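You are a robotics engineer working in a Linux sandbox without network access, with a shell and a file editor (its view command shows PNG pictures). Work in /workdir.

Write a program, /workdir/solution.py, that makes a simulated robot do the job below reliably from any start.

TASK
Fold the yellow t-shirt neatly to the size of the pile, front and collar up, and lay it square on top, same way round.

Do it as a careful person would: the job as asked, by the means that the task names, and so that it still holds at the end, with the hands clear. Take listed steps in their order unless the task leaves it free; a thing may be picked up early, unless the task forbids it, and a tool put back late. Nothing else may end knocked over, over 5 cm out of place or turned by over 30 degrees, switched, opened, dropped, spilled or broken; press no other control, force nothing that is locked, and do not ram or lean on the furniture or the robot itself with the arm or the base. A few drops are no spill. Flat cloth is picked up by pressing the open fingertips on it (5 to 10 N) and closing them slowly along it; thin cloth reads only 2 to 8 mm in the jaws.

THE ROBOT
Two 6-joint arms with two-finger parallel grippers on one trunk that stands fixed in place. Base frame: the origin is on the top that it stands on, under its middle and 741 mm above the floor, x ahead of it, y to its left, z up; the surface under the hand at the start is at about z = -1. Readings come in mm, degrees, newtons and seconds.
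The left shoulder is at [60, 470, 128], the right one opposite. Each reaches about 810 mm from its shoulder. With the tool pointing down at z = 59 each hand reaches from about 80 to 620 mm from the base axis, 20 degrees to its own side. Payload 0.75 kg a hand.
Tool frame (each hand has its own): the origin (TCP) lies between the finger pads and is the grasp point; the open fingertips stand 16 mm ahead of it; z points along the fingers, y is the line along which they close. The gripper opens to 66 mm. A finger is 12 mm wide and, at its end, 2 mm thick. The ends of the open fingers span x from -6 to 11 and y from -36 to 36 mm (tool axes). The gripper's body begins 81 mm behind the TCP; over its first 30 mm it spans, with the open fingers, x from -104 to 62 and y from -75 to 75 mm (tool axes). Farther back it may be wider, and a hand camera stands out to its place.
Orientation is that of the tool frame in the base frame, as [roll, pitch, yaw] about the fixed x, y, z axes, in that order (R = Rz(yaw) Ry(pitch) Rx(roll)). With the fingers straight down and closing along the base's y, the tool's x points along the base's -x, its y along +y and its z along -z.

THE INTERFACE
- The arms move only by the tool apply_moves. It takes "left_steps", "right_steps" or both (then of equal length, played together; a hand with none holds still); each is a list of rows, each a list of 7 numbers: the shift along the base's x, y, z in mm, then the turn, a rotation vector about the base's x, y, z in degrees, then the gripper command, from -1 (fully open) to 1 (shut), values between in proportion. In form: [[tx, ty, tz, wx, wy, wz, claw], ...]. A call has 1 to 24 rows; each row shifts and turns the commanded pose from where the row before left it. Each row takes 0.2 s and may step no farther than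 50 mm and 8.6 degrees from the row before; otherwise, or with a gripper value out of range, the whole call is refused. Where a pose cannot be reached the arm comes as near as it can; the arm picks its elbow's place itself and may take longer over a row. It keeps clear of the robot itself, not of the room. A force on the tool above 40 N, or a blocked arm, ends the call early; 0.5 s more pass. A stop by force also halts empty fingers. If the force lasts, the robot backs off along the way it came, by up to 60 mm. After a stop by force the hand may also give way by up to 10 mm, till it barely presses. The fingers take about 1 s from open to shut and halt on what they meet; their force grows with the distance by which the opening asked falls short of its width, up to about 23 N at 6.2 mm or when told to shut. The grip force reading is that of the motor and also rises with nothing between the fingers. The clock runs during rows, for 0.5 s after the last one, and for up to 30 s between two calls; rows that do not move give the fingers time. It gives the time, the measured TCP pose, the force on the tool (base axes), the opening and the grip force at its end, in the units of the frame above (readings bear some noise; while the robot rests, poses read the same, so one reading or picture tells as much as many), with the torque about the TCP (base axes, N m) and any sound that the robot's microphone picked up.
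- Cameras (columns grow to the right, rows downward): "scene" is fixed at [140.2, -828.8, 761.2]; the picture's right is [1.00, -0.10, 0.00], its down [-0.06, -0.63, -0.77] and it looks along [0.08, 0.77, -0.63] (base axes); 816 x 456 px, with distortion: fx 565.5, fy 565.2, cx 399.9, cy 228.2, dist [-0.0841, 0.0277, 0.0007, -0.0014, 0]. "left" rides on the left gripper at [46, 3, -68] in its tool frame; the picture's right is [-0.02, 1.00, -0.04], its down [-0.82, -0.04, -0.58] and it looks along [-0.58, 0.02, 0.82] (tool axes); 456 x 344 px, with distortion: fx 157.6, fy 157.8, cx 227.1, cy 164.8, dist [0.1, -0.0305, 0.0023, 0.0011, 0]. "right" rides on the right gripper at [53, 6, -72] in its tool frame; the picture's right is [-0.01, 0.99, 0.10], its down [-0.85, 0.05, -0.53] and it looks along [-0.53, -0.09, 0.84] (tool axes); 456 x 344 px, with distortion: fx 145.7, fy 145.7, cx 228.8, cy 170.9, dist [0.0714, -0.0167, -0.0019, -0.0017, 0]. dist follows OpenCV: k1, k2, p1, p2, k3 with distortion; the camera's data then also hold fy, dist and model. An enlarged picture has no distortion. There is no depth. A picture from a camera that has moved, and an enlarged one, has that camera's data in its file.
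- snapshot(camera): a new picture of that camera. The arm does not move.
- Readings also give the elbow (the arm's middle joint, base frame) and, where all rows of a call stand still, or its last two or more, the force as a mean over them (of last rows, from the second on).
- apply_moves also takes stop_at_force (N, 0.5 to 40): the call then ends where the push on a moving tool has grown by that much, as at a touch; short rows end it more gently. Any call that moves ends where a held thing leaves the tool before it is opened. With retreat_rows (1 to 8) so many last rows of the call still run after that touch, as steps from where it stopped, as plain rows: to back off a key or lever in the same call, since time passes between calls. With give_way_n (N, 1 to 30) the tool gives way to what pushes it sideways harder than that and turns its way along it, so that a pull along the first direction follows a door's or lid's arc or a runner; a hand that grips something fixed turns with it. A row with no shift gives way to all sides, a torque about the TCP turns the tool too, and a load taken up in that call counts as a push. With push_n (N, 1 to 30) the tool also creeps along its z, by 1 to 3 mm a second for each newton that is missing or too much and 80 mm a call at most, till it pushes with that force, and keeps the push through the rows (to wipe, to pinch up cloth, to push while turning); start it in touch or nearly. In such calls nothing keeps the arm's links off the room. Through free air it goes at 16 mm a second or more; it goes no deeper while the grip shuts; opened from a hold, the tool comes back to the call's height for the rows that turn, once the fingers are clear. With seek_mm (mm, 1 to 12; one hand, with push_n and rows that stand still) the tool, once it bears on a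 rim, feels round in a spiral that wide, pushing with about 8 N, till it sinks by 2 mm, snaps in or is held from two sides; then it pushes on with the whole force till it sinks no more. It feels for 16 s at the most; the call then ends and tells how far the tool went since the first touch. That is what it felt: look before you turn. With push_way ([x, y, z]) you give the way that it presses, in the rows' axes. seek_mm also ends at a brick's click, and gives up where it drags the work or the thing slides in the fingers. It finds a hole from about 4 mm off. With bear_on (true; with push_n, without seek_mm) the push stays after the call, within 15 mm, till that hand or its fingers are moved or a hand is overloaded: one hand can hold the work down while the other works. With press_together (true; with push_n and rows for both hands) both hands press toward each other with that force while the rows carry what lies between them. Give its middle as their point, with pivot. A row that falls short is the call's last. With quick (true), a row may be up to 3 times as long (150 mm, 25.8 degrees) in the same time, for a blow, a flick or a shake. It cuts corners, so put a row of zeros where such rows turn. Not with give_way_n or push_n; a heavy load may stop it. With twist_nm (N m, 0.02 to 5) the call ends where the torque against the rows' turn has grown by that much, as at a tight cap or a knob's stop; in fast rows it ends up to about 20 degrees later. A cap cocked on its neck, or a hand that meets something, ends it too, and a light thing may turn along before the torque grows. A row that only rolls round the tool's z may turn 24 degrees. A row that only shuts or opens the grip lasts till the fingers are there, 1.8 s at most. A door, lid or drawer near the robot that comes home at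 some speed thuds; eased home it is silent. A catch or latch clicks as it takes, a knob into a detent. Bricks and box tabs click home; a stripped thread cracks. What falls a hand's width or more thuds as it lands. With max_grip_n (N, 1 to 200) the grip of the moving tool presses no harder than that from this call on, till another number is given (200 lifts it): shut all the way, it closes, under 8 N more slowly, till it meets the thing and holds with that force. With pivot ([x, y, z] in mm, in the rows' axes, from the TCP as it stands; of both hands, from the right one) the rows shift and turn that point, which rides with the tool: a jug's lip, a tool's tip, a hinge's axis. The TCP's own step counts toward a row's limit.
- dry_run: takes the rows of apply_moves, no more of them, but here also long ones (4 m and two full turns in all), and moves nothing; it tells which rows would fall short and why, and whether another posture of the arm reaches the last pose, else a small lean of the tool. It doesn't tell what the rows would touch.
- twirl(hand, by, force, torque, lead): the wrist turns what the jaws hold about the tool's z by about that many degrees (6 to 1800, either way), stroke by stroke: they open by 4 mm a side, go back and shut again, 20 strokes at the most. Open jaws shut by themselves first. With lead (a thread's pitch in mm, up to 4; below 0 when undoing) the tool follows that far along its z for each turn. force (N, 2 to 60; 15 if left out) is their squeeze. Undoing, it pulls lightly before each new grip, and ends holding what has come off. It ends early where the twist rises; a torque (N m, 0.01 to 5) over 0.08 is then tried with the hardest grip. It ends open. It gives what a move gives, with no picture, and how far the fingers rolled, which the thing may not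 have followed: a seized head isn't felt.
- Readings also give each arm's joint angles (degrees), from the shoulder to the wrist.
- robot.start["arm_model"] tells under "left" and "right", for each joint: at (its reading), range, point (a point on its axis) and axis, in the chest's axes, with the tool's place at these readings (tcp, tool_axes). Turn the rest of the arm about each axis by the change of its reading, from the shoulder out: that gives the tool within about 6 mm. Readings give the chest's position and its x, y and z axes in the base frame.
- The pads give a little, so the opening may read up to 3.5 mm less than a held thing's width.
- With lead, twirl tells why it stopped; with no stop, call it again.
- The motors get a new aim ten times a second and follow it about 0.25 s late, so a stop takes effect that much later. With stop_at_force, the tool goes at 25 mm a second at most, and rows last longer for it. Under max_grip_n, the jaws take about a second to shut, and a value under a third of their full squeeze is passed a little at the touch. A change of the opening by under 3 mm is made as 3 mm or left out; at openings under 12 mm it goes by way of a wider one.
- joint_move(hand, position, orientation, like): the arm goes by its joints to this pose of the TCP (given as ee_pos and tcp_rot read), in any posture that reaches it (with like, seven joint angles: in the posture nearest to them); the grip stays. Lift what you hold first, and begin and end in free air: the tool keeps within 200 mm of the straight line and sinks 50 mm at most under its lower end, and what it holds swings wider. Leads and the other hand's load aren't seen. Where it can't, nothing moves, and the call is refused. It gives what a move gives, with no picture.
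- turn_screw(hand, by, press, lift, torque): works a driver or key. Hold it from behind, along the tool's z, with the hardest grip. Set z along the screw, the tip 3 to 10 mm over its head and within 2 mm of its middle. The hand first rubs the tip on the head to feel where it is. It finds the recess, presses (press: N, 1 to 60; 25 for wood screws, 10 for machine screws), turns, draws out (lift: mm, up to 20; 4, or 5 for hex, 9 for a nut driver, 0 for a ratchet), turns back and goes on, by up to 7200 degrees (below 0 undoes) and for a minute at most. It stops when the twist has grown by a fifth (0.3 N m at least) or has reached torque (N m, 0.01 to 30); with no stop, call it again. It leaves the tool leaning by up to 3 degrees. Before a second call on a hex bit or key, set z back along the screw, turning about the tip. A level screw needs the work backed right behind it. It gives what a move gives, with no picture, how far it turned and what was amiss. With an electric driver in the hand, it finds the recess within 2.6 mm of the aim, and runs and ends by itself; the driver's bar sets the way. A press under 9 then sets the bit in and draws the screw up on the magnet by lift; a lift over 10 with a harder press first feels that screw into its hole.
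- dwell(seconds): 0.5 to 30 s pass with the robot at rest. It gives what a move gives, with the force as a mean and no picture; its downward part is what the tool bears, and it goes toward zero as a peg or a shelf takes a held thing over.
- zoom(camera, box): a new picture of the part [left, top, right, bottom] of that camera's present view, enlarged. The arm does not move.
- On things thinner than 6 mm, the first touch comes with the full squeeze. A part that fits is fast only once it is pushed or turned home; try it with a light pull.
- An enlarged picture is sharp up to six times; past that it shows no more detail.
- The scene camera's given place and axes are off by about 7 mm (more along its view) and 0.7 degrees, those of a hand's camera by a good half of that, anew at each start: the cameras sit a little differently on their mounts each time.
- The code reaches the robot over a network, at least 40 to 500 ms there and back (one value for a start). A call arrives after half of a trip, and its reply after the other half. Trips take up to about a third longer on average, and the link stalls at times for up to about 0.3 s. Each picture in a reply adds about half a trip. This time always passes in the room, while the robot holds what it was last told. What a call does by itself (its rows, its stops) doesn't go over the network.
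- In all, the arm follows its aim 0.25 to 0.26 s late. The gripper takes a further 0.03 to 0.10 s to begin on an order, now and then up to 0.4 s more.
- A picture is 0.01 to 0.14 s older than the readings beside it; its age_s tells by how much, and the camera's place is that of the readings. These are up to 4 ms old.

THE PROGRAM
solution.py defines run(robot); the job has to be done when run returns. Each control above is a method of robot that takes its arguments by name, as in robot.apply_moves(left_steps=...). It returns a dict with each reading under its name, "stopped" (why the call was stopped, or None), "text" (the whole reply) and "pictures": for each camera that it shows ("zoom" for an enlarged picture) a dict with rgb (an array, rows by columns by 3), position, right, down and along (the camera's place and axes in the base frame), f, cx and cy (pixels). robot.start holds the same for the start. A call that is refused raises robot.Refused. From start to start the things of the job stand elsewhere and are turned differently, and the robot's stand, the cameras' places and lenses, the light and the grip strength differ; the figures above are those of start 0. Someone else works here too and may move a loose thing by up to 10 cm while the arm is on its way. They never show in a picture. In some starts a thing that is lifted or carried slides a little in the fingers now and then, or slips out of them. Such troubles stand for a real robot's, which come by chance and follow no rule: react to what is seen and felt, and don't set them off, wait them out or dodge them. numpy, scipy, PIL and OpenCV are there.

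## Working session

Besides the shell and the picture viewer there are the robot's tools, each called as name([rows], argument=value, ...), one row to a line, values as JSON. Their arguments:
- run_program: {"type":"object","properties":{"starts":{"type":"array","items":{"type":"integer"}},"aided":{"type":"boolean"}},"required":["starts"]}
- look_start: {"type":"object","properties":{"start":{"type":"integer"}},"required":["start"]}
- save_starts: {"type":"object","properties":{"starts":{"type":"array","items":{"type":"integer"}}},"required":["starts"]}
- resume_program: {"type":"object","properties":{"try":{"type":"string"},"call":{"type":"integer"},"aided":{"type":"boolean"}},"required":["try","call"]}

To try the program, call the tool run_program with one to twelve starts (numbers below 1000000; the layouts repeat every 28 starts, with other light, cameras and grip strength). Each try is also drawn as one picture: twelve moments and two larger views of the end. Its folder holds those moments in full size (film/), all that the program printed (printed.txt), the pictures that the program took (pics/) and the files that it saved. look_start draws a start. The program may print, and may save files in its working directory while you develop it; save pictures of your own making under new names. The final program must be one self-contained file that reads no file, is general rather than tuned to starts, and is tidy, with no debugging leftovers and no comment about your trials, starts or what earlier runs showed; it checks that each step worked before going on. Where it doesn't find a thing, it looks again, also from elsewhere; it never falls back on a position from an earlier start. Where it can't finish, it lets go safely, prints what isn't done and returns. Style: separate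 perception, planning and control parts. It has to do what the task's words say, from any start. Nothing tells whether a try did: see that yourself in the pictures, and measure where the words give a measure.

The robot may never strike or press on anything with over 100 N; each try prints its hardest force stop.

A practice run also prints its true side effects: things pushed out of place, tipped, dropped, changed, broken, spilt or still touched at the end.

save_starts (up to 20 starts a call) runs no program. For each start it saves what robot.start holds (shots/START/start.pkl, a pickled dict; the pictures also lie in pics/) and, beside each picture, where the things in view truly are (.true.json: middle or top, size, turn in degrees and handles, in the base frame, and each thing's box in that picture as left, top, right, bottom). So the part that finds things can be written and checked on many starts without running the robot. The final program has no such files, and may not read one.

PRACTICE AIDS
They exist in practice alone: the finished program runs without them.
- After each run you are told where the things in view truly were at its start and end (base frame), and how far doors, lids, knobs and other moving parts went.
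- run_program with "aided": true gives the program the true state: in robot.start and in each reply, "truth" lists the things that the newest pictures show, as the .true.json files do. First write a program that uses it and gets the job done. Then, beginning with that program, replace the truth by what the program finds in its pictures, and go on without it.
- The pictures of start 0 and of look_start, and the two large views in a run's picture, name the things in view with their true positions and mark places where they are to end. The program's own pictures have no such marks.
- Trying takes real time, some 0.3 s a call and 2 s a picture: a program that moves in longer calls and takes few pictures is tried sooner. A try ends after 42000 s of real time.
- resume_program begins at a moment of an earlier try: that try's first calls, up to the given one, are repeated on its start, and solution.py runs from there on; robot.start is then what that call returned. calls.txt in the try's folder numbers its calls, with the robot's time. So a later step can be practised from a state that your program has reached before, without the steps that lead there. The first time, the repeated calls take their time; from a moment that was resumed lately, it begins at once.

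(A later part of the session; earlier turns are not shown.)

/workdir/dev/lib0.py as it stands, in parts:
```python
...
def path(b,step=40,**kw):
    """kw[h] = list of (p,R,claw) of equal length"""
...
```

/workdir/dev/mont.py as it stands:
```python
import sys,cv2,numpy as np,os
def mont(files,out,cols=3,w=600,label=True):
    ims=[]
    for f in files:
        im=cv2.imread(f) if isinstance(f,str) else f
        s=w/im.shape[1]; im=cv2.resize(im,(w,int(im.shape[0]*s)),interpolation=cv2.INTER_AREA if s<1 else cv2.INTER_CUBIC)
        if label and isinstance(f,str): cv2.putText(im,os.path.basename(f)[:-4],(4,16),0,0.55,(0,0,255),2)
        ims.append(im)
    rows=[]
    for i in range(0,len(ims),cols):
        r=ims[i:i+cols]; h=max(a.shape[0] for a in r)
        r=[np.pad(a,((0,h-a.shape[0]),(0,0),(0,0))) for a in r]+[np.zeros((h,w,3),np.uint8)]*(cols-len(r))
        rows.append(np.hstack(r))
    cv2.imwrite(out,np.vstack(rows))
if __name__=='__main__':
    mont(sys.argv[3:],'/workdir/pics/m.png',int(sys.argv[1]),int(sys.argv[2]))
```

```bash
cd /workdir; cat src/f_plans.py src/g_control.py
```

```text
# ======================================================================================
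# Planning: where to look, where to take the shirt and where to bring it
# ======================================================================================

ASIDE = np.array([[270, 450, 360, 16, 0, -45], [270, -450, 360, 16, 0, 45]], float)
LOOKS = np.array([[[300, 260, 390, 8, -15, -90], [300, -100, 380, 2, 30, 90]],
                  [[320, 380, 410, 16, -3, -90], [300, -160, 390, 9, 10, 90]]], float)
SIDEWAYS = np.array([[322.0, -10.0], [322.0, 245.0]])
NEAREST_HANG, FULL_REACH = 95, 780
NEAREST_HEM_HANG, DRAG = 35, 25
# Ways of laying out what hangs: the part of the way gone, and the height as a part of its length.
SLOPE = ((0, 1), (0.25, 0.64), (0.58, 0.27), (0.82, 0.09), (1, 0))
STACKING_SLOPE = ((-0.06, 1.15), (-0.06, 0.9), (0.15, 0.72), (0.45, 0.44), (0.75, 0.28), (1, 0.22))
HEM_INSET, SHOULDER_INSET = 23, 6   # of the side creases from the pile's width; the hem is to lie hidden
HEM_SHORT = 6                       # how far short of the collar the hem is laid
GRIP_INSET = 19                     # of the hands from the sides of the folded shirt
RISE, ARC = 12, 0.85                # a folded edge's height at the end, and its climb on the way


def survey_poses(k, shift):
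    """Poses high over the table that work all joints of an arm while its camera looks down."""
    side, poses = (-1, 1)[k], []
    for x, y, z, out, across, turn in [
            (230, -470, 380, 22, 0, 90), (370, -400, 380, 8, 5, 115), (200, -320, 390, 18, 0, 0),
            (120, -260, 350, 12, 0, -55), (250, -240, 260, -12, 0, 10), (150, -120, 370, 12, 0, -50),
            (230, -60, 270, 0, -5, -10), (330, -20, 340, 30, 0, 60), (370, -170, 290, -5, 22, 105),
            (330, -120, 400, 16, 0, 35), (290, -260, 410, 14, -8, 70)]:
        place = np.array([x + shift, side * y, z - shift])
        radial = outward(HANDS[k], place)
        lean = out * heading(radial) + side * across * heading(radial + 90)
        poses.append(np.r_[place, lean, radial + side * turn])
    return poses


def pose_over_pile(k, pile, mount, turn):
    """A pose that puts a hand's camera straight above the pile."""
    radial = outward(HANDS[k], pile.frame.origin)
    yaw = radial + turn
    pose = np.r_[pile.frame.origin, pile.top + 420, 16 * heading(radial) - 4 * heading(yaw), yaw]
    pose[:3] -= tool_axes(pose) @ mount
    return pose


def bare_spot(room):
    """A place for the left hand to feel the table's height."""
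    score = np.minimum(signed_distance(room.bare), 110) - 0.2 * norm(MAP - [380, 200])
    return MAP[np.unravel_index(score.argmax(), score.shape)]


def choose_place(room):
    """Where the shirt is to lie flat: a frame at the middle of its hem, pointing to its collar."""
    length, width = room.pile.size * [SHIRT_LENGTH, 0.5]
    half = [(0, BODY_WIDTH), (0.3, BODY_WIDTH), (0.55, 0.85 * SLEEVE_SPAN), (0.8, SLEEVE_SPAN),
            (0.93, BODY_WIDTH), (1, 0.6)]
    shape = [(a * length, side * b * width) for a, b in half for side in (1, -1)]

    def cost(frame):
        points = frame.world(shape)
        gaps = [room.pile.gap(points) - 35, -room.wall.local(points)[:, 0] - 45,
                (norm(points[:, None] - DRUMS[:, :2]) - DRUMS[:, 2]).min(1) - 38]
        gaps += [norm(points[:, None] - room.things).min(1) - 70] if len(room.things) else []
        middle_line = frame.world([(0, width), (0.75 * length, -40)])
        gaps.append(690 - norm(middle_line - SHOULDER["right"][:2]))
        return ((np.minimum(np.concatenate(gaps), 0) ** 2).sum() - 2 * frame.origin[0]
                + 0.5 * frame.world((length / 2, 0))[1] + bearing(-frame.along) ** 2)

    return min((Frame(np.array([x, y], float), -heading(angle)) for x in range(480, 551, 10)
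                for y in range(40, 241, 10) for angle in range(-15, 11, 5)), key=cost)


@dataclass
class Hold:
    """A way to take the shirt: for both hands a place on its edge and the way in from there."""
    places: np.ndarray
    inward: np.ndarray
    bite: float                 # how far in from the edge the inner finger comes down
    route: object               # gives the poses that follow, from the poses of the pinch
    moving: np.ndarray
    cost: float = 0.0
    leans: np.ndarray = 0.0
    spare: float = 8.0          # how far outside the edge the outer finger comes down
    level: float = 1.5          # how much it matters that both fingertips be at one height

    @property
    def opening(self):
        return self.bite + self.spare

    def pinches(self, planner):
        """The safe poses for the pinch, each with how awkward it is."""
        places, moving = self.places + (self.bite - self.opening / 2) * self.inward, self.moving
        radial = np.array([outward(hand, place) for hand, place in zip(HANDS, places)])
        yaws = radial + wrap(bearing(self.inward) + 90 - radial, 180)
        upright = np.c_[places, [planner.room.table] * 2, np.zeros((2, 2)) + self.leans]
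        wished = np.array([
            np.where(moving[:, None], np.c_[upright, yaws - 180 * np.sign(yaws - radial) * flip], ASIDE)
            for flip in {tuple(moving & flip) for flip in ((0, 0), (0, 1), (1, 0), (1, 1))}])
        poses = planner.settle(wished, moving, level=self.level * moving)
        strain = (0.5 * norm((poses - wished)[..., 3:5]) + abs(poses - wished)[..., 5]
                  + 0.2 * abs(poses[..., 5] - radial) + 170 * abs(tool_axes(poses)[..., 2, 1]))
        costs = self.cost + strain @ moving + 5 * planner.faults(poses).max(-1)
        return [(cost, pose) for cost, pose in zip(costs, poses) if planner.is_safe(pose)]


def choose_hold(planner, holds):
    """The easiest of some holds whose route is safe all along, with the poses of its pinch; or None."""
    options = [(cost, hold, goal) for hold in holds for cost, goal in hold.pinches(planner)]
    best, lowest = None, np.inf
    for cost, hold, goal in sorted(options, key=lambda option: option[0]):
        if cost > lowest - 10:
            break
        try:
            track = planner.track(goal, hold.route(goal), hold.moving)
        except Setback:
            continue
        off = (track[-1] - hold.route(goal)[-1])[hold.moving]
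        cost += (0.4 * norm(off[:, 3:5]) + abs(off[:, 5])).sum() + 3 * planner.faults(track).max()
        if cost < lowest:
            best, lowest = (hold, goal), cost
    return best


def holding_poses(start, stations, keep_lean=False):
    """Poses of both hands for stations (middle, height, bearing from right to left, width)."""
    first, poses = bearing(start[0] - start[1]), []
    yaws = start[:, 5] + wrap(first - start[:, 5], 180)
    for middle, height, angle, width in stations:
        leans = keep_lean * np.outer(start[:, 3:5] @ heading(first), heading(angle))
        poses.append(np.c_[middle + np.outer([0.5, -0.5], width * heading(angle)), [height] * 2,
                           leans, yaws + wrap(angle - 90) - wrap(first - 90)])
    return poses


@dataclass
class Lay:
    """A route that lets the shirt hang from both hands and then draws it out flat behind them."""
    start: np.ndarray
    end: np.ndarray
    angle: float
    floor: float
    length: float
    widest: float

    def lift(self, taken):
        middle, across = taken[:, :2].mean(0), (taken[0] - taken[1])[:2]
        angle = 90 + wrap(bearing(across) - 90)
        return holding_poses(taken, [
            (middle + part * (self.start - middle), self.floor + rise * self.length,
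             angle + part * (self.angle - angle), norm(across) - 15)
            for part, rise in ((0.1, 0.5), (0.4, 0.95), (0.7, 1), (1, 1))])

    def slope(self, taken, width):
        return holding_poses(taken, [
            (self.start + part * (self.end - self.start), self.floor + 14 + drop * (self.length - 14),
             self.angle, width)
            for part, drop in SLOPE])

    def __call__(self, taken):
        return self.lift(taken) + self.slope(taken, max(self.widest, norm((taken[0] - taken[1])[:2]) - 15))


def spreading_holds(shirt, part, pair, front_up, place, room):
    """The two ways round to take a pair of corners, each with the lay that suits it.

    The shirt is to end back up with its hem away from the robot.  If the hands have it the wrong
    way round for that, they lay it sideways, from where they can take it the other way round.
    """
    length, width = room.pile.size
    for left, right in (pair, pair[::-1]):
        across = left.place - right.place
        trails_near = leftward(across) @ (shirt.centre - right.place) > 0
        wrong = {"sleeves": trails_near != front_up, "hem": trails_near == front_up}.get(part, False)
        widest = {"tips": 0, "hem": BODY_WIDTH * width - 25}.get(part, 2.25 * width)
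        hang = length * (1.65 if part == "sleeves" else 2)
        if part == "sleeves" and wrong:
            lay = Lay(*SIDEWAYS, 0, room.table, hang, widest)
        else:
            end = place.world((25 if part == "hem" else 40, 0))
            nearest = max(NEAREST_HEM_HANG, end[0] - hang - DRAG) if part == "hem" else NEAREST_HANG
            start = end + place.along * (nearest - end[0]) / place.along[0]
            start[1] = min(start[1], SHOULDERS[0, 1] - 170 - max(widest, norm(across) - 30) / 2)
            lay = Lay(start, end, bearing(-place.along) + 90, room.table, hang, widest)
        yield Hold(np.array([left.place, right.place]), np.array([left.inward, right.inward]),
                   24 if part == "hem" else 38, lay, BOTH, 2 * abs(wrap(bearing(across) - 110)) + 300 * wrong)


def drawing_route(start, place, room):
    """Poses that lift the shirt clear by one hand, whichever it is, and draw it out on its place."""
    poses = [raised(start, max(room.table + 300 - start[:, 2].min(), 0))]
    for along, height in ((330, 450), (260, 300), (150, 120), (30, 25)):
        spot = place.world((along, 0))
        poses.append(np.array([[*spot, room.table + height, 0, 0, outward(hand, spot)] for hand in HANDS]))
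    return poses


def fetching_holds(shirt, place, room, tried):
    """Holds by one hand at any corner, from which the shirt hangs free and falls open."""
    return [Hold(np.array([corner.place] * 2), np.array([corner.inward] * 2), 30,
                 lambda taken: drawing_route(taken, place, room), only(k),
                 200 * sum(norm(corner.place - spot) < 40 for spot in tried)
                 - 0.3 * (corner.sharpness + corner.place @ place.along))
            for corner in shirt.corners for k in range(2)]


def folding_hold(places, crease, moving, rise, bite):
    """A hold that turns the edge at places over a crease without pulling at the rest."""
    targets = crease.mirrored(places)
    way = unit(targets - places)

    def route(taken):
        travel = targets - (bite - 8) * way - taken[:, :2]
        return [np.c_[taken[:, :2] + part * travel,
                      taken[:, 2] + rise + ARC * min(part, 1 - part) * norm(travel),
                      (1 - part) * taken[:, 3:5] - 25 * part * way, taken[:, 5]]
                for part in (0.06, 0.25, 0.45, 0.6, 0.8, 1)]

    return Hold(places, way, bite, route, moving)


def side_folds(shirt, toward, side, room):
    """The two steps that fold one side in, each as a hold for the left hand and one for the right.

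    The hem's corner is first turned about a line to the armpit, so as not to drag the sleeve.
    """
    frame, length = shirt.axis(toward)
    half = room.pile.size[1] / 2
    foot, head = frame.world([(0, side * (half - HEM_INSET)), (length, side * (half - SHOULDER_INSET))])
    crease, slant = line_through(foot, head), line_through(foot, shirt.edge_at(frame, 0, 0.48 * length, side))
    grips = np.array([shirt.side_grip(frame, length, part, side) for part in ("hem", "sleeve")])
    return [[folding_hold(np.array([grip, grip]), line, only(k), RISE, 24) for k in range(2)]
            for grip, line in zip(grips, (slant, crease))]


def half_fold(shirt, toward, room):
    """The hold that lays the hem of a strip on its collar."""
    strip = fit_block(shirt.mask, 0, toward)
    end = strip.size[0] / 2
    frame = line_through(shirt.middle_at(strip.frame, 30 - end), shirt.middle_at(strip.frame, end - 90))
    reach = np.clip(shirt.width_at(frame, 0) / 2 - 20, 46, 58)
    places = np.array([shirt.edge_at(frame, 1, side, -1) for side in (-reach, reach)])
    middle = (frame.local(places)[:, 0].mean() + frame.local(shirt.edge)[:, 0].max() - HEM_SHORT) / 2
    crease = Frame(frame.world((middle, 0)), leftward(frame.along))
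    return folding_hold(places, crease, BOTH, RISE + 6, 32)


def stacking_hold(shirt, parcel, room, bite=32):
    """A hold that lifts a folded shirt by its fold and draws it onto the pile over the collar's edge.

    A hand that has to lean to reach the pile leans from the start, so as not to twist its corner.
    It then touches with the outer corners of its fingertips, and is set farther in.  Both also lean
    toward the collar, so that the outer finger gets down past all layers.
    """
    pile, frame, length = room.pile, parcel.frame, parcel.size[0] - bite + 4
    leans = np.clip(0.3 * (norm(pile.frame.origin - SHOULDERS) - 620), 22, 35) * [1, -1]
    fold = frame.local([shirt.edge_at(frame, 1, side, -1) for side in (-55, 55)])[:, 0].mean()
    sides = [frame.local(shirt.edge_at(frame, 0, fold + bite, side))[1] - side * GRIP_INSET
             for side in (-1, 1)]
    places = frame.world([(fold, side) for side in sides + 0.2 * leans])

    def route(taken):
        middle, across = taken[:, :2].mean(0), (taken[0] - taken[1])[:2]
        stations = [(middle + part * length * frame.along, height, bearing(across), norm(across))
                    for part, height in ((0.3, room.table + 0.55 * length), (0.4, pile.top + length + 30))]
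        for part, rise in STACKING_SLOPE:
            stations.append((pile.frame.world((parcel.size[0] / 2 - part * length, -frame.local(middle)[1])),
                             pile.top + rise * length, bearing(pile.frame.along) + 90, norm(across)))
        poses = np.array(holding_poses(taken, stations, keep_lean=True))
        reach = poses[..., :2] - SHOULDERS
        poses[..., :2] -= (unit(reach) * np.maximum(norm(reach) - FULL_REACH, 0)[..., None]).sum(1)[:, None]
        return poses

    return Hold(places, np.array([frame.along] * 2), bite, route, BOTH,
                leans=np.c_[[12, 12], leans] @ frame.axes, spare=16, level=0)


# ======================================================================================
# Control
# ======================================================================================

OPEN, AJAR, SHUT = -1.0, 0.1, 1.0
PRESS = 7.0
CREEP = 3.5     # how far a hand gives way from its shoulder as it presses
WIDEST_OPENING, HELD_OPENING = 66.0, 0.4


def claw_for(opening):
    return 1 - 2 * opening / WIDEST_OPENING


class Arms:
    """Moves the hands in true, calibrated coordinates.  `moving` says which of the two take part."""

    def __init__(self, robot, calibration, planner):
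        self.robot, self.calibration, self.planner = robot, calibration, planner
        self.reading = robot.start
        self.claws = np.array([OPEN, OPEN])
        self.aim = self.poses()

    def poses(self):
        return np.array([pose_from(hand, *turn_joints(hand, *read_tool(self.reading, hand),
                                                      self.calibration.offsets(hand)))
                         for hand in HANDS])

    def holding(self, least=HELD_OPENING):
        openings = np.array([self.reading[hand + "_opening"] for hand in HANDS])
        return (self.claws == SHUT) & (openings > least)

    def tension(self):
        """How hard the hands are pulled toward each other."""
        pull = np.subtract(self.reading["right_force"], self.reading["left_force"])
        return pull @ unit((self.aim[0] - self.aim[1])[:3]) / 2

    def view(self, camera):
        picture = self.robot.snapshot(camera=camera)["pictures"][camera]
        return self.calibration.correct(View(camera, picture))

    def send(self, rows, moving, **options):
        """Plays rows (n x 2 x 7)."""
        for first in range(0, len(rows), 24):
            steps = {hand + "_steps": np.array(rows)[first:first + 24, k].tolist()
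                     for k, hand in enumerate(HANDS) if moving[k]}
            try:
                self.reading = self.robot.apply_moves(**steps, **options)
                shortfalls = re.findall(r"would meet[^;]*; short by ([\d.]+) mm", self.reading["text"])
                blocked = any(float(shortfall) > 12 for shortfall in shortfalls)
                trouble = "the robot is in its own way" if blocked else self.reading["stopped"]
            except self.robot.Refused as refusal:
                trouble = refusal
            if trouble:
                self.aim = self.poses()
                raise Setback(f"a move ended early: {trouble}")

    def rows(self, track, shift, turn):
        """Rows as long as is allowed along a track, in the motors' own coordinates."""
        places, turns = [], []
        for k, hand in enumerate(HANDS):
            tools = [turn_joints(hand, pose[:3], tool_axes(pose), -self.calibration.offsets(hand))
                     for pose in track[:, k]]
            places.append([tip - TCP_TO_TIP * axes[:, 2] for tip, axes in tools])
            turns.append([axes for _, axes in tools])
        places, turns = np.array(places), np.array(turns)

        def step(i, j):
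            between = Rotation.from_matrix(turns[:, j] @ np.swapaxes(turns[:, i], 1, 2))
            row = np.c_[places[:, j] - places[:, i], between.as_rotvec(degrees=True)]
            return row, max(norm(row[:, :3]).max() / shift, norm(row[:, 3:]).max() / turn)

        rows, i = [], 0
        for j in range(1, len(track)):
            if j == len(track) - 1 or step(i, j + 1)[1] > 1:
                row, size = step(i, j)
                parts = int(size) + 1
                rows, i = rows + [np.c_[row / parts, self.claws]] * parts, j
        return rows

    def still(self):
        return np.c_[np.zeros((2, 6)), self.claws]

    def follow(self, track, moving, speed):
        quick = speed > 245
        rows = self.rows(track, speed / 5, 20 if quick else 8.4) + [self.still()] * quick
        self.aim = track[-1].copy()
        self.send(rows, moving, quick=quick)
        lag = self.poses() - self.aim
        lag[:, 5] = wrap(lag[:, 5])
        if norm(lag[moving, :3]).max() > 45:
            self.aim = self.poses()
            raise Setback("a hand did not get where it was sent")
        if quick:
            self.aim[moving] += 0.5 * lag[moving]

    def move(self, waypoints, moving=BOTH, speed=200):
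        """Goes through waypoints at up to a speed in mm/s."""
        self.follow(self.planner.patient_track(self.aim, waypoints, moving), moving, speed)

    def travel(self, goal, moving=BOTH):
        """Takes empty hands to a goal quickly."""
        self.follow(self.planner.free_track(self.aim, goal, moving), moving, 500)

    def trim(self, goal, moving):
        """Takes out what the soft joints have left over."""
        for _ in range(2):
            left_over = (goal - self.poses()) * [1, 1, 1, 0, 0, 0]
            off = moving & (norm(left_over * [1, 1, 0.5, 0, 0, 0]) > 4.5)
            if off.any():
                self.move([self.aim + 0.8 * left_over], off)

    def level(self):
        """Brings both hands to one height, so that what hangs from them hangs straight."""
        sag = self.aim[:, 2].mean() - self.poses()[:, 2]
        if np.ptp(sag) > 5:
            self.carry([self.aim + np.outer(sag, [0, 0, 1, 0, 0, 0])])

    def grip(self, claw, moving=BOTH):
        self.claws[moving] = claw
        self.send([self.still()], moving)

    def approach(self, goal, moving, opening):
        self.claws[moving] = claw_for(opening)
        self.travel(raised(goal, 110), moving)
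        self.move([raised(goal, 50)], moving)

    def press(self, goal, moving, claw, hover):
        """Comes down on a place, presses the fingertips on it and then sets the claws."""
        above = raised(goal, hover + 6)
        above[:, :2] -= CREEP * unit(goal[:, :2] - SHOULDERS)
        self.move([above], moving)
        left_over = (above - self.poses()) * [0.6, 0.6, 0.7, 0, 0, 0]
        self.move([raised(self.aim + left_over, -6)], moving)
        rows = [self.still()] * int(3 + hover / 4)
        self.claws[moving] = claw
        self.send(rows + [self.still()], moving, push_n=PRESS, push_way=[0, 0, -1])
        self.aim[moving, 2] = self.poses()[moving, 2] - 5

    def pinch(self, goal, moving, hover, least):
        """Pinches up cloth and tells whether each moving hand holds that much of it; if not, they let go."""
        self.press(goal, moving, SHUT, hover)
        caught = self.holding(least)[moving].all()
        if not caught:
            self.move([raised(self.aim, 15)], moving)
            self.let_go(moving)
        return caught

    def carry(self, waypoints, moving=BOTH, speed=190):
        self.move(waypoints, moving, speed)
        if not self.holding()[moving].all():
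            raise Setback("the cloth slipped out of the fingers")

    def withdraw(self, moving=BOTH):
        """Lifts the hands off the work: back along the fingers, or else away from the robot."""
        moving = moving & (self.aim[:, 2] < 200)
        if not moving.any():
            return
        away = raised(self.aim, 50)
        away[:, :3] -= 40 * tool_axes(self.aim)[..., 2]
        try:
            self.move([away], moving, speed=240)
        except Setback:
            self.move([self.aim + [60, 0, 90, 0, 0, 0]], moving, speed=240)

    def let_go(self, moving=BOTH):
        self.grip(AJAR, moving)
        self.withdraw(moving)

    def smooth_off(self, strokes, moving=BOTH, opening=16):
        """Opens a little and strokes the held edges flat on the way out."""
        self.grip(claw_for(opening), moving)
        end = self.aim + np.c_[strokes, np.zeros((2, 4))]
        try:
            self.move([end, raised(end, 70)], moving, speed=120)
        except Setback:
            self.withdraw(moving)
```

```bash
cd /workdir; cat src/h_job.py
```

```text
# ======================================================================================
# The job
# ======================================================================================

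MOST_STEPS, MOST_MISSES = 70, 7
LIFTS = ("tips", "ends", "sleeves", "hem")
STROKE = 14     # how far the fingers stroke an edge that they have laid down


class Job:
    """Looks at the shirt, does the step that its state calls for, and looks again."""

    def __init__(self, robot):
        self.calibration = Calibration(robot.start)
        self.planner = Planner(Room())
        self.arms = Arms(robot, self.calibration, self.planner)
        self.place = None               # where the shirt is to lie flat
        self.last = None                # the last step, unless the shirt was disturbed since
        self.held = self.trail = None   # where the hands last let go of it, and which way it trailed
        self.lifts = []                 # the parts by which it has been lifted
        self.misses = 0                 # steps in a row that ended before they moved the shirt
        self.tried = []                 # the places at which they went for it
        self.stackings = 0              # how often it has been laid on the pile

    @property
    def room(self):
        return self.planner.room

    # ---- looking

    def survey(self, shift):
        """Calibrates arms and cameras, and finds the table, the wall and the pile."""
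        arms = self.arms
        arms.claws[:] = OPEN
        arms.travel(ASIDE)
        views = [arms.view("scene")]
        for k, hand in enumerate(HANDS):
            for pose in survey_poses(k, shift):
                arms.travel(np.array([pose, pose]), only(k))
                views.append(arms.view(hand))
            arms.travel(ASIDE, only(k))
        points = self.calibration.fit(views)
        arms.aim = arms.poses()
        self.planner.room = map_room(views[1:], points)
        self.planner.room = self.measure_pile()
        self.feel_table()
        self.place = choose_place(self.room)

    def views_of(self, pile):
        k = int(pile.frame.origin[1] < 0)
        poses, views = ASIDE.copy(), []
        self.arms.claws[:] = OPEN
        for turn in (-90, 90):
            poses[k] = pose_over_pile(k, pile, self.calibration.mounts[HANDS[k]][0], turn)
            self.arms.travel(poses)
            views.append(self.arms.view(HANDS[k]))
        return views

    def measure_pile(self):
        """The room with the pile as seen from straight above, following it if it isn't where it was."""
        room = self.room
        for _ in range(3):
            before = room.pile
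            top = PileTop(self.views_of(before), room, before.top - 6)
            room = replace(room, pile=top.block(before.top), sample=top)
            if norm(room.pile.frame.origin - before.frame.origin) < 20:
                break
        return room

    def find_pile_again(self):
        room = self.measure_pile()
        if abs(room.pile.size - self.room.pile.size).max() < 10:
            self.planner.room = room

    def feel_table(self):
        spot = bare_spot(self.room)
        goal = np.array([[*spot, -5, 0, 0, outward("left", spot)], self.arms.aim[1]])
        self.arms.approach(goal, only(0), 13)
        self.arms.press(goal, only(0), claw_for(13), hover=25)
        self.room.table = self.arms.poses()[0, 2]
        self.arms.withdraw(only(0))

    def look(self):
        """The shirt on the table, or None if it isn't seen there from the sides either."""
        self.arms.claws[:] = OPEN
        views = []
        for stations in (LOOKS, [ASIDE]):
            for poses in stations:
                self.arms.travel(poses)
                views += [self.arms.view(hand) for hand in HANDS]
            if find_shirt(views, replace(self.room, pile=self.room.pile.loaded())):
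                return find_shirt(views, self.room)
        return None

    # ---- spreading

    def take(self, shirt, choice, thickness=3, full_grip=HELD_OPENING):
        """Pinches the shirt's edge in a chosen hold, aiming by a close look; twice if the grip is thin."""
        if choice is None:
            raise Setback("the hands cannot get at the shirt there")
        arms, (hold, goal) = self.arms, choice
        self.tried += list(hold.places[hold.moving])
        if not hold.moving.all():
            arms.travel(ASIDE, ~hold.moving)
        for least in (full_grip, HELD_OPENING):
            arms.approach(goal, hold.moving, hold.opening)
            shifts = np.array([
                shirt.shift_seen(arms.view(HANDS[k]), goal[k, :2], self.room.table + 0.6 * thickness,
                                 least=0.6 - 0.3 * self.misses)
                for k in np.flatnonzero(hold.moving)])
            if thickness > 3:   # on a folded shirt the two hands stay abreast
                shifts = hold.inward[0] * (shifts @ hold.inward[0]).mean()
            taken = goal.copy()
            taken[hold.moving, :2] += shifts
            if self.pinch(taken, hold.moving, 9 + thickness, least):
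                taken[hold.moving, 2] = arms.poses()[hold.moving, 2]
                return hold, taken
        raise Setback("the fingers did not catch the cloth")

    def pinch(self, goal, moving, hover, least=HELD_OPENING):
        caught = self.arms.pinch(goal, moving, hover, least)
        if caught:
            self.last, self.misses, self.tried = None, 0, []
        return caught

    def next_corners(self, shirt):
        """Parts and corners by which to lift the shirt next, the most promising first."""
        width = BODY_WIDTH * self.room.pile.size[1]
        if self.last in LIFTS:
            ends = shirt.free_ends(self.held)
            if self.last in ("hem", "ends") and (pair := shirt.hem(width, -self.trail, 0.58)):
                if self.last == "ends" and not shirt.printed:
                    yield "hem", pair
                yield "sleeves", ends
            yield "hem", shirt.hem(width, self.trail, 0.45 if self.last == "sleeves" else 0.7)
            if self.lifts[-2:] != ["sleeves"] * 2:
                yield "sleeves", shirt.sleeves(self.held)
            yield "ends", ends
            yield "sleeves", shirt.with_held(max(ends, key=lambda end: end.place @ self.trail), self.held)
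        for pair in shirt.tips()[:4]:
            yield "tips", pair

    def choose_lift(self, shirt):
        front_up = shirt.printed or self.last == "sleeves"
        for part, pair in self.next_corners(shirt):
            if pair and span(pair) > 140:
                holds = spreading_holds(shirt, part, pair, front_up, self.place, self.room)
                if choice := choose_hold(self.planner, holds):
                    return part, choice
        return None, None

    def spread(self, shirt):
        """Lifts the shirt by two corners, draws the hands apart till it is taut and lays it out."""
        part, choice = self.choose_lift(shirt)
        hold, taken = self.take(shirt, choice)
        arms, lay, pulls = self.arms, hold.route, []
        arms.carry(lay.lift(taken), speed=240)
        width = norm((arms.aim[0] - arms.aim[1])[:2])
        while width < lay.widest - 5:
            width = min(width + 20, lay.widest)
            arms.carry(lay.slope(taken, width)[:1], speed=110)
            pulls.append(arms.tension())
            if pulls[-1] > max(min(pulls) + 4, 6.5):
                width -= 10
                break
        arms.level()
        arms.carry(lay.slope(taken, width)[1:])
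        self.held, self.trail = arms.poses()[:, :2], unit(lay.start - lay.end)
        arms.smooth_off(30 * unit(np.outer([0.4, -0.4], heading(lay.angle)) - self.trail))
        self.last, self.lifts = part, self.lifts + [part]

    # ---- folding

    def fold_over(self, shirt, holds, thickness=3):
        hold, taken = self.take(shirt, choose_hold(self.planner, holds), thickness)
        self.arms.carry(hold.route(taken), hold.moving, speed=150)
        self.arms.trim(hold.route(taken)[-1], hold.moving)
        self.arms.smooth_off(STROKE * hold.inward, hold.moving)

    def fold_sides(self, shirt):
        for side in (1, -1):
            for holds in side_folds(shirt, self.place.along, side, self.room):
                self.fold_over(shirt, holds)
        self.last = "sides"

    def fold_half(self, shirt):
        self.fold_over(shirt, [half_fold(shirt, self.place.along, self.room)], thickness=8)
        self.last = "half"

    def stack(self, shirt):
        """Turns the folded shirt over onto the pile."""
        self.find_pile_again()
        parcel = fit_block(shirt.mask, 0, self.place.along)
        choice = choose_hold(self.planner, [stacking_hold(shirt, parcel, self.room)])
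        hold, taken = self.take(shirt, choice, thickness=18, full_grip=4.4)
        arms, route = self.arms, hold.route(taken)
        arms.carry(route[:3])
        arms.level()
        arms.carry(route[3:], speed=120)
        arms.trim(route[-1], BOTH)
        arms.smooth_off(np.outer([-STROKE] * 2, self.room.pile.frame.along), opening=26)
        self.last, self.stackings = "stack", self.stackings + 1

    def is_done(self):
        """Checks the shirt on the pile, at first with a margin on the 25 mm that it may be off."""
        return lies_square(self.views_of(self.room.pile), self.room, min(20 + 2 * self.stackings, 25))

    # ---- recovering

    def set_down(self):
        """Frees the hands; what one of them still holds is first drawn out on the table."""
        arms, holding = self.arms, self.arms.holding()
        holding = only(0) if holding.all() else holding
        arms.let_go(~holding)
        arms.travel(ASIDE, ~holding)
        if holding.any():
            arms.move(drawing_route(arms.aim, self.place, self.room), holding)
            arms.let_go(holding)

    def fetch(self, shirt):
        """Starts afresh with a shirt that is badly folded or that two hands cannot get at."""
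        self.take(shirt, choose_hold(self.planner, fetching_holds(shirt, self.place, self.room, self.tried)))
        self.set_down()

    def take_off_pile(self):
        pile = self.room.pile
        moving = only(int(pile.frame.origin[1] < 0))
        spot = pile.frame.world(40 * heading(180 + 135 * self.misses))
        goal = np.array([[*spot, pile.top + 10, 0, 0, outward(hand, spot)] for hand in HANDS])
        self.arms.travel(ASIDE)
        self.arms.approach(goal, moving, 55)
        if not self.pinch(goal, moving, hover=30):
            raise Setback("the fingers did not catch the cloth")
        self.set_down()

    # ---- the whole

    def step(self):
        """Does what comes next, if the last step has worked; tells whether the job is done."""
        pile, toward = self.room.pile, self.place.along
        stacked = self.last == "stack" and self.misses < 2
        if stacked and self.is_done():
            return True
        shirt = None if stacked else self.look()
        if shirt is None:
            self.take_off_pile()
        elif self.misses >= 3:
            self.fetch(shirt)
        elif self.last == "hem" and lies_flat(shirt, pile, toward):
            self.fold_sides(shirt)
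        elif self.last == "sides" and is_strip(shirt, pile, toward):
            self.fold_half(shirt)
        elif self.last == "half" and is_parcel(shirt, pile, toward):
            self.stack(shirt)
        elif self.last in ("sides", "half"):
            self.fetch(shirt)
        else:
            self.spread(shirt)
        return False

    def work(self):
        for shift in (0, 20, -20):
            if self.place is None:
                with suppress(Setback):
                    self.survey(shift)
        if self.place is None:
            raise Setback("the pile was not found")
        for _ in range(MOST_STEPS):
            try:
                if self.step():
                    return
            except Setback as setback:
                self.misses += 1
                if self.misses > MOST_MISSES:
                    raise
                print(f"Trying again, since {setback}.")
                with suppress(Setback):
                    self.set_down()
                    if self.last != "stack":
                        self.find_pile_again()
        raise Setback("it would not come to lie as it should")


def run(robot):
    job = Job(robot)
    try:
        job.work()
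        print("The t-shirt is folded and lies on the pile.")
    except Setback as setback:
        print(f"Not done: the t-shirt does not lie neatly folded on the pile, since {setback}.")
    with suppress(Setback):
        job.set_down()
```

```bash
cd /workdir; ls runs/027_start107/pics | tail -12; ls runs/027_start107/film; tail -30 runs/027_start107/calls.txt | cut -c1-220; ls dev
```

```text
836_right.json
836_right.png
838_right.json
838_right.png
841_left.json
841_left.png
842_right.json
842_right.png
854_right.json
854_right.png
856_right.json
856_right.png
00_0s.png
01_29s.png
02_89s.png
03_127s.png
04_200s.png
05_280s.png
06_436s.png
07_598s.png
08_740s.png
09_867s.png
10_1066s.png
11_1192s.png
769 1148.9 s apply_moves
770 1150.7 s apply_moves
771 1150.8 s snapshot
772 1151.0 s snapshot
773 1152.3 s apply_moves
774 1152.4 s snapshot
775 1152.5 s snapshot
776 1155.9 s apply_moves
777 1156.0 s snapshot
778 1158.9 s apply_moves
779 1159.0 s snapshot
780 1161.4 s apply_moves
781 1162.5 s apply_moves
782 1162.6 s snapshot
783 1163.2 s snapshot
784 1164.5 s apply_moves
785 1165.3 s apply_moves
786 1168.6 s apply_moves
787 1173.6 s apply_moves
788 1174.4 s apply_moves
789 1178.6 s apply_moves
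790 1179.5 s apply_moves
791 1180.5 s apply_moves
792 1182.0 s apply_moves
793 1184.8 s apply_moves
794 1184.9 s snapshot
795 1187.9 s apply_moves
796 1188.0 s snapshot
797 1189.7 s apply_moves
798 1191.8 s apply_moves
build.sh
cal1.py
cal2.py
cal3.py
dry.py
e1.py
e2.py
e3.py
e4.py
e5.py
e6.py
e7.py
ed.py
env.py
fake.py
fin.py
fin2.py
flat.py
grid.py
hook.py
hov.py
lib0.py
lib1.py
lifts.py
looks.py
main.py
main22.py
main25.py
mont.py
resume.txt
seq.py
seq2.py
show.py
sumr.sh
t_body.py
t_body2.py
t_body3.py
t_cal.py
t_col.py
t_cov.py
t_fold.py
t_hem.py
t_map.py
t_mv.py
t_near.py
t_neck.py
t_neck2.py
t_pile.py
t_plan.py
t_reach.py
t_room.py
t_sc.py
t_side.py
t_stack.py
t_tr.py
t_true.py
t_x.py
vis.py
x1.py
x2.py
```

```bash
cd /workdir; cat > dev/fin3.py <<'EOF'
import sys,glob,re,os,json
import numpy as np, cv2
run=sys.argv[1]
ds=sorted(glob.glob(f'/workdir/runs/{run}_start*'),key=lambda d:int(d.split('start')[-1]))
if len(sys.argv)>2: ds=[d for d in ds if d.split('start')[-1] in sys.argv[2:]]
tiles=[]
for d in ds:
    ps=sorted(glob.glob(d+'/pics/*.png'),key=lambda p:int(os.path.basename(p).split('_')[0]))[-2:]
    row=[]
    for p in ps:
        im=cv2.imread(p); row.append(cv2.resize(im[0:230,113:343],(300,300)))
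    f=sorted(glob.glob(d+'/film/*.png'))[-1]
    im=cv2.imread(f)
    b=im.astype(float); y=(np.minimum(b[...,2],b[...,1])-b[...,0])/(b.max(-1)+25)>0.4
    n,l,st,c=cv2.connectedComponentsWithStats(cv2.morphologyEx(y.astype(np.uint8),cv2.MORPH_CLOSE,np.ones((15,15))))
    k=1+st[1:,4].argmax(); cx,cy=c[k]
    crop=cv2.getRectSubPix(im,(220,220),(cx,cy))
    row.append(cv2.resize(crop,(300,300),interpolation=cv2.INTER_CUBIC))
    t=np.hstack(row); cv2.putText(t,d.split('start')[-1],(5,25),0,0.8,(0,0,255),2); tiles.append(t)
if len(tiles)%2: tiles.append(tiles[0]*0)
cv2.imwrite('/workdir/pics/fin3.png',np.vstack([np.hstack(tiles[i:i+2]) for i in range(0,len(tiles),2)]))
EOF
python dev/fin3.py 027
```

```text
(no output)
```

View /workdir/pics/fin3.png

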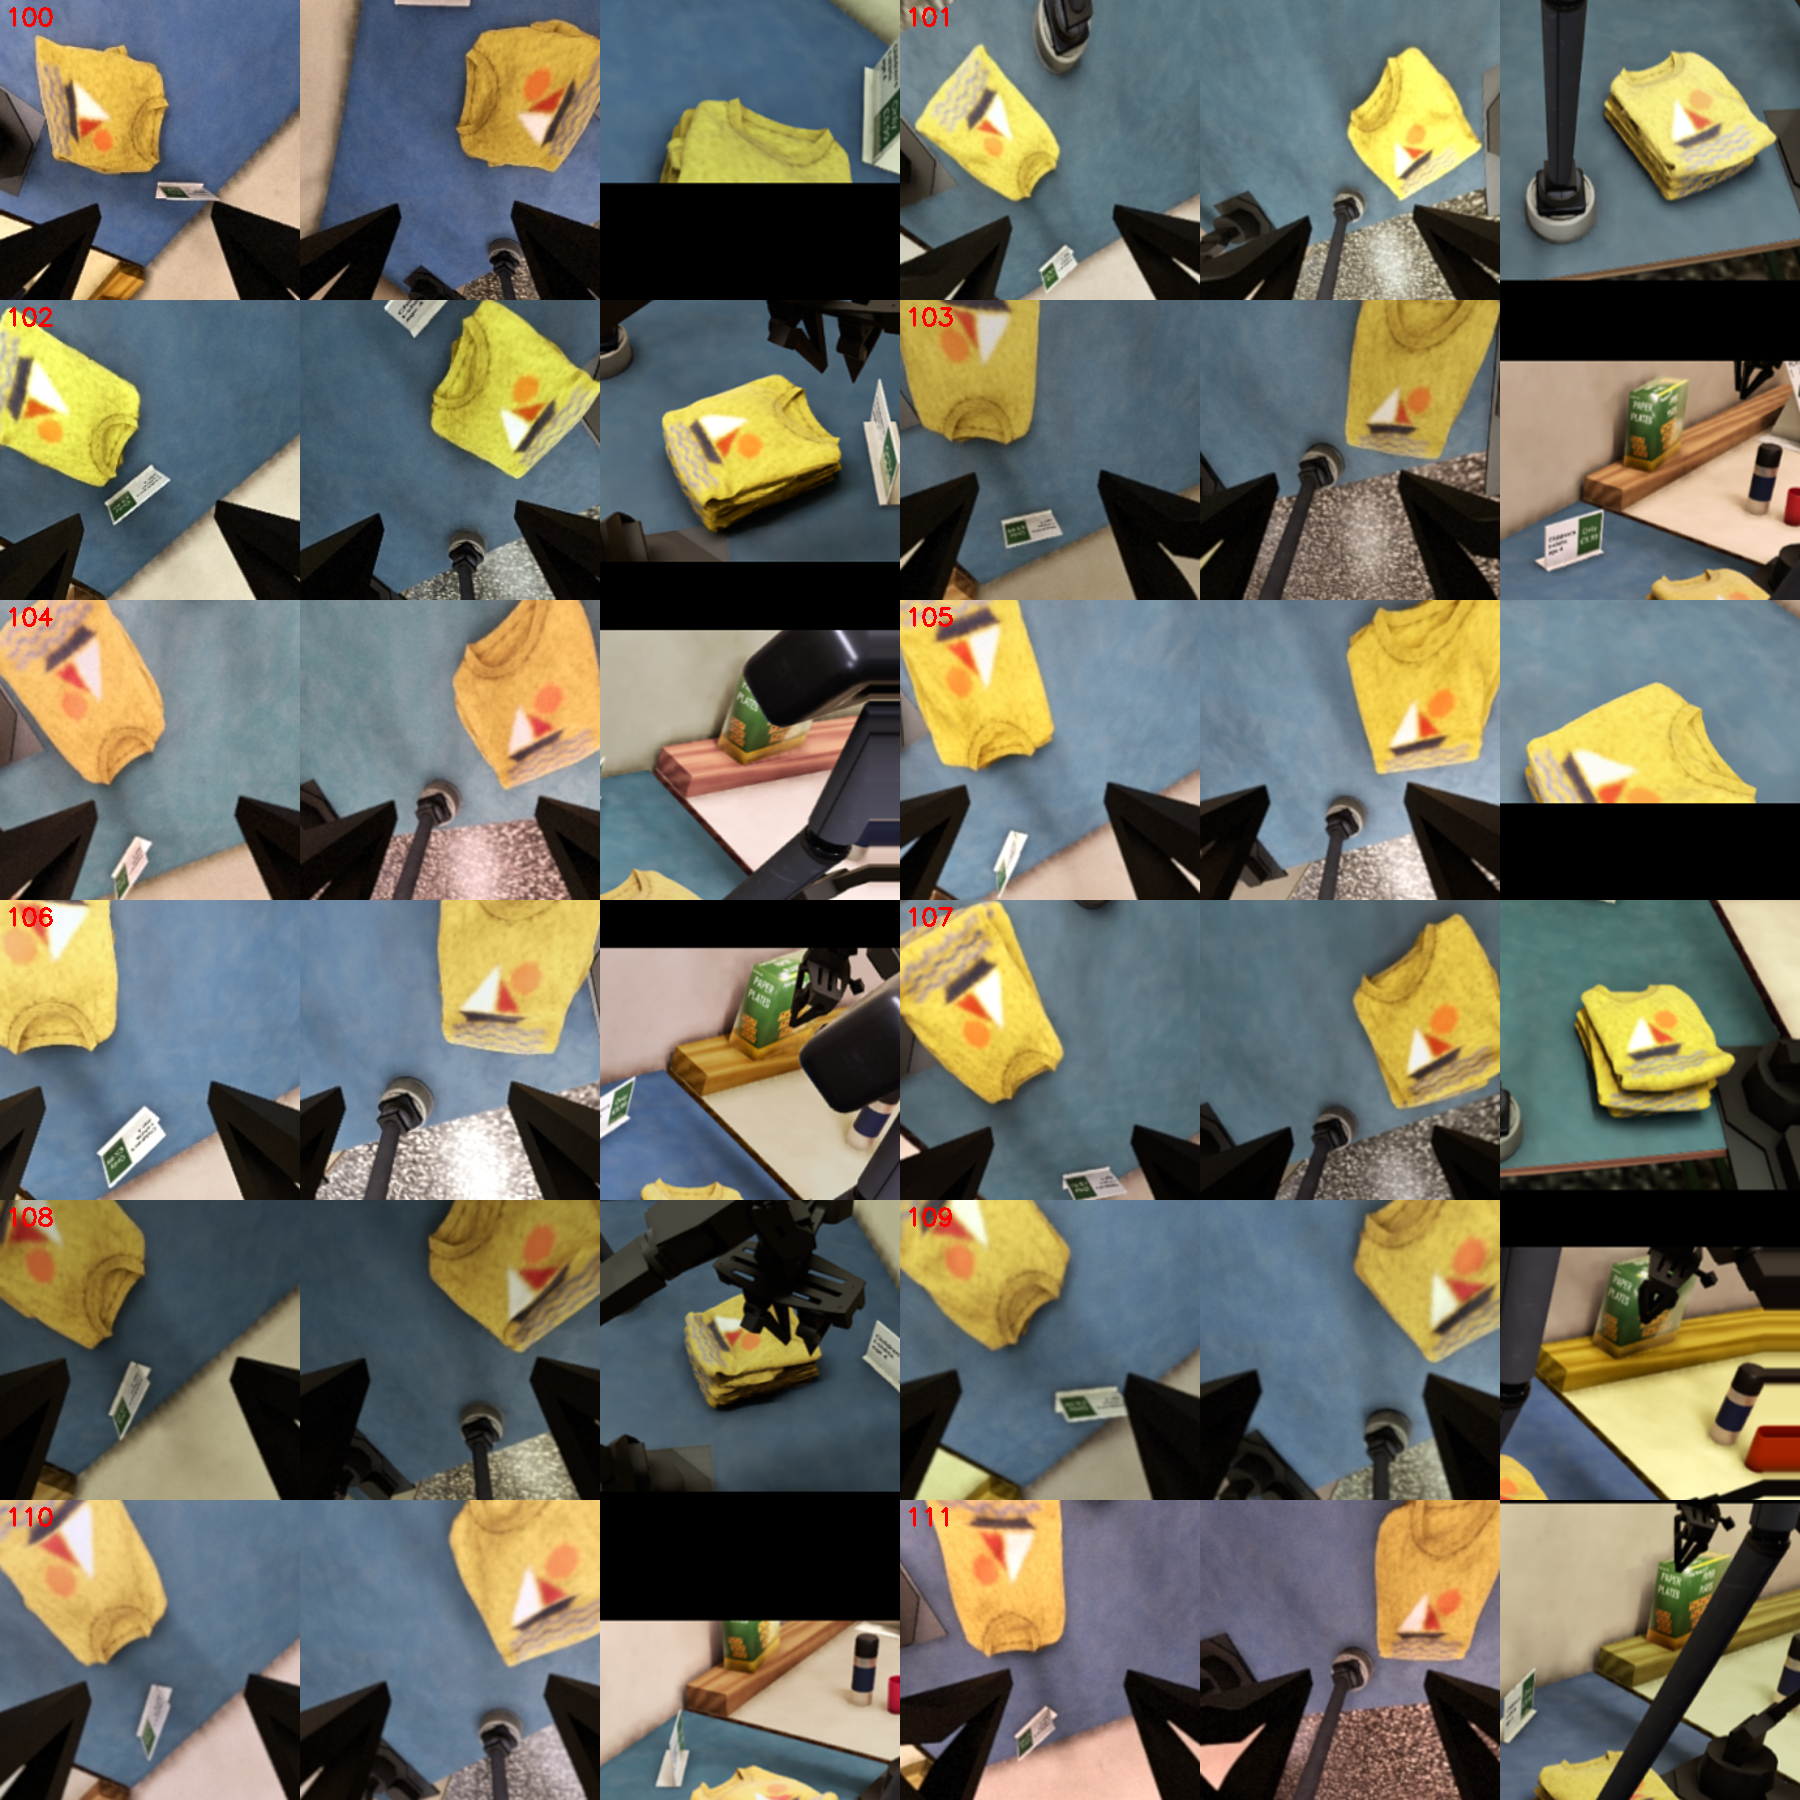

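save_starts(starts=[100,101,102,103,104,105,106,107,108,109,110,111])

```text
shots/100: start.pkl, pics/000_scene.true.json, pics/000_right.true.json, pics/000_left.true.json
shots/101: start.pkl, pics/000_scene.true.json, pics/000_right.true.json, pics/000_left.true.json
shots/102: start.pkl, pics/000_scene.true.json, pics/000_right.true.json, pics/000_left.true.json
shots/103: start.pkl, pics/000_scene.true.json, pics/000_right.true.json, pics/000_left.true.json
shots/104: start.pkl, pics/000_scene.true.json, pics/000_right.true.json, pics/000_left.true.json
shots/105: start.pkl, pics/000_scene.true.json, pics/000_right.true.json, pics/000_left.true.json
shots/106: start.pkl, pics/000_scene.true.json, pics/000_right.true.json, pics/000_left.true.json
shots/107: start.pkl, pics/000_scene.true.json, pics/000_right.true.json, pics/000_left.true.json
shots/108: start.pkl, pics/000_scene.true.json, pics/000_right.true.json, pics/000_left.true.json
shots/109: start.pkl, pics/000_scene.true.json, pics/000_right.true.json, pics/000_left.true.json
shots/110: start.pkl, pics/000_scene.true.json, pics/000_right.true.json, pics/000_left.true.json
shots/111: start.pkl, pics/000_scene.true.json, pics/000_right.true.json, pics/000_left.true.json
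```

```bash
cd /workdir; cat dev/t_true.py; echo ------; cat dev/t_pile.py; echo -----; cat dev/env.py; ls runs/027_start107/pics | sort -n | head -70 | tr '\n' ' '; cat runs/027_start107/pics/856_right.json; echo; cat runs/027_start107/pics/000_scene.json
```

```text
from seq2 import *
Q=[]
for r in runs(sys.argv[1]):
    for fs in stages(r):
        if len(fs)<4: continue
        d=pickle.load(open(fs[3],'rb')); j=jobof(d); t=tr(d); T=max([x for x in d['truth'] if x['name'].startswith('folded')],key=lambda t:t['centre'][2]); F=Frame(np.array(T['centre'][:2]),heading(T['yaw']+90)); top=T['foot_top_z'][1]
        c=np.array(t['corners']); l=F.local(c); o=np.argsort(bearing(l)); l=l[o]; c=c[o]
        p=j.room.pile; m=F.local(MAP[PileTop(d['views'],j.room,p.top+20).mask]); ov=np.r_[m.max(0),-m.min(0)]-[114.5,94.5]*2
        hs=[tr(pickle.load(open(f,'rb')))['top_z']-top+63 for f in fs[:3]]; n=F.local(np.array(t['neck']))
        print(r[-7:],'corners',l.round().astype(int).tolist(),'z',(c[:,2]-top).astype(int),'tops',np.int_(hs),int(t['top_z']-top),'over',ov.round().astype(int),'neck',n.round(),t['lies_open']); Q.append(np.r_[l.ravel(),ov,n])
print(np.mean(Q,0).round(),np.std(Q,0).round())
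------
from seq2 import *
R=[];Q=[]
for r in runs(sys.argv[1]):
    ref=None
    for f in sorted(glob.glob(r+'/*_pile.pkl')):
        d=pickle.load(open(f,'rb')); j=jobof(d); p=j.room.pile; t=tr(d,'folded yellow t-shirt')
        if not d['views']: continue
        if j.last!='stack':
            ref=PileTop(d['views'],j.room,p.top-6); b=ref.block(p.top)
            if t: T=Frame(np.array(t['centre'][:2]),heading(t['yaw']+90)); R.append([*b.size,*T.local(b.frame.origin),wrap(bearing(b.frame.along)-bearing(T.along))])
        else:
            top=PileTop(d['views'],j.room,p.top+20); sc,F=top.frame_like(ref,b.frame); l=b.frame.local(MAP[top.mask]); n=b.frame.local(np.array(tr(d)['neck'])) if tr(d) else np.zeros(2); e=b.frame.local(F.world((105,0)))
            print(r[-11:],'score %.2f'%sc,'angle',wrap(bearing(F.along)-bearing(b.frame.along)).round(),'neck',e.round(),'true',n.round(),'over',np.r_[l.max(0)-b.size/2,-l.min(0)-b.size/2].round()); Q.append(e-n)
print(len(R),np.mean(R,0),np.std(R,0),np.min(R,0),np.max(R,0)); print(np.mean(Q,0),np.std(Q,0))
-----
import glob,sys
sys.path.insert(0,'/workdir/dev')
from mont import mont
exec(compile(''.join(open(f).read() for f in sorted(glob.glob('/workdir/src/[a-h]_*.py'))+['/workdir/dev/hook.py']),'/workdir/solution.py','exec'))

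PileTop.plain=0.4
Room.sample=PileTop
000_left.json 000_left.png 000_right.json 000_right.png 000_scene.json 000_scene.png 002_scene.json 002_scene.png 004_left.json 004_left.png 006_left.json 006_left.png 008_left.json 008_left.png 011_left.json 011_left.png 013_left.json 013_left.png 015_left.json 015_left.png 018_left.json 018_left.png 020_left.json 020_left.png 022_left.json 022_left.png 025_left.json 025_left.png 027_left.json 027_left.png 030_right.json 030_right.png 033_right.json 033_right.png 035_right.json 035_right.png 037_right.json 037_right.png 040_right.json 040_right.png 042_right.json 042_right.png 044_right.json 044_right.png 046_right.json 046_right.png 049_right.json 049_right.png 051_right.json 051_right.png 053_right.json 053_right.png 058_right.json 058_right.png 060_right.json 060_right.png 070_left.json 070_left.png 071_right.json 071_right.png 073_left.json 073_left.png 074_right.json 074_right.png 078_left.json 078_left.png 079_right.json 079_right.png 093_left.json 093_left.png {"position": [144.5, -248.8, 477.9], "right": [-0.351, -0.8891, -0.2937], "down": [-0.8818, 0.2083, 0.4232], "along": [-0.315, 0.4075, -0.8572], "f": 159.7, "cx": 233.5, "cy": 182.3, "fy": 159.0, "dist": [0.0996, -0.0289, 0.0006, -0.0004, 0], "model": "radial", "age_s": 0.035}
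{"position": [-463.0, -48.8, 820.5], "right": [0.0208, -0.9998, 0.0], "down": [-0.6816, -0.0142, -0.7315], "along": [0.7314, 0.0152, -0.6818], "f": 550.0, "cx": 409.3, "cy": 226.9, "fy": 550.9, "dist": [-0.0678, 0.0256, 0.0004, -0.0003, 0], "model": "radial", "age_s": 0.059}
```

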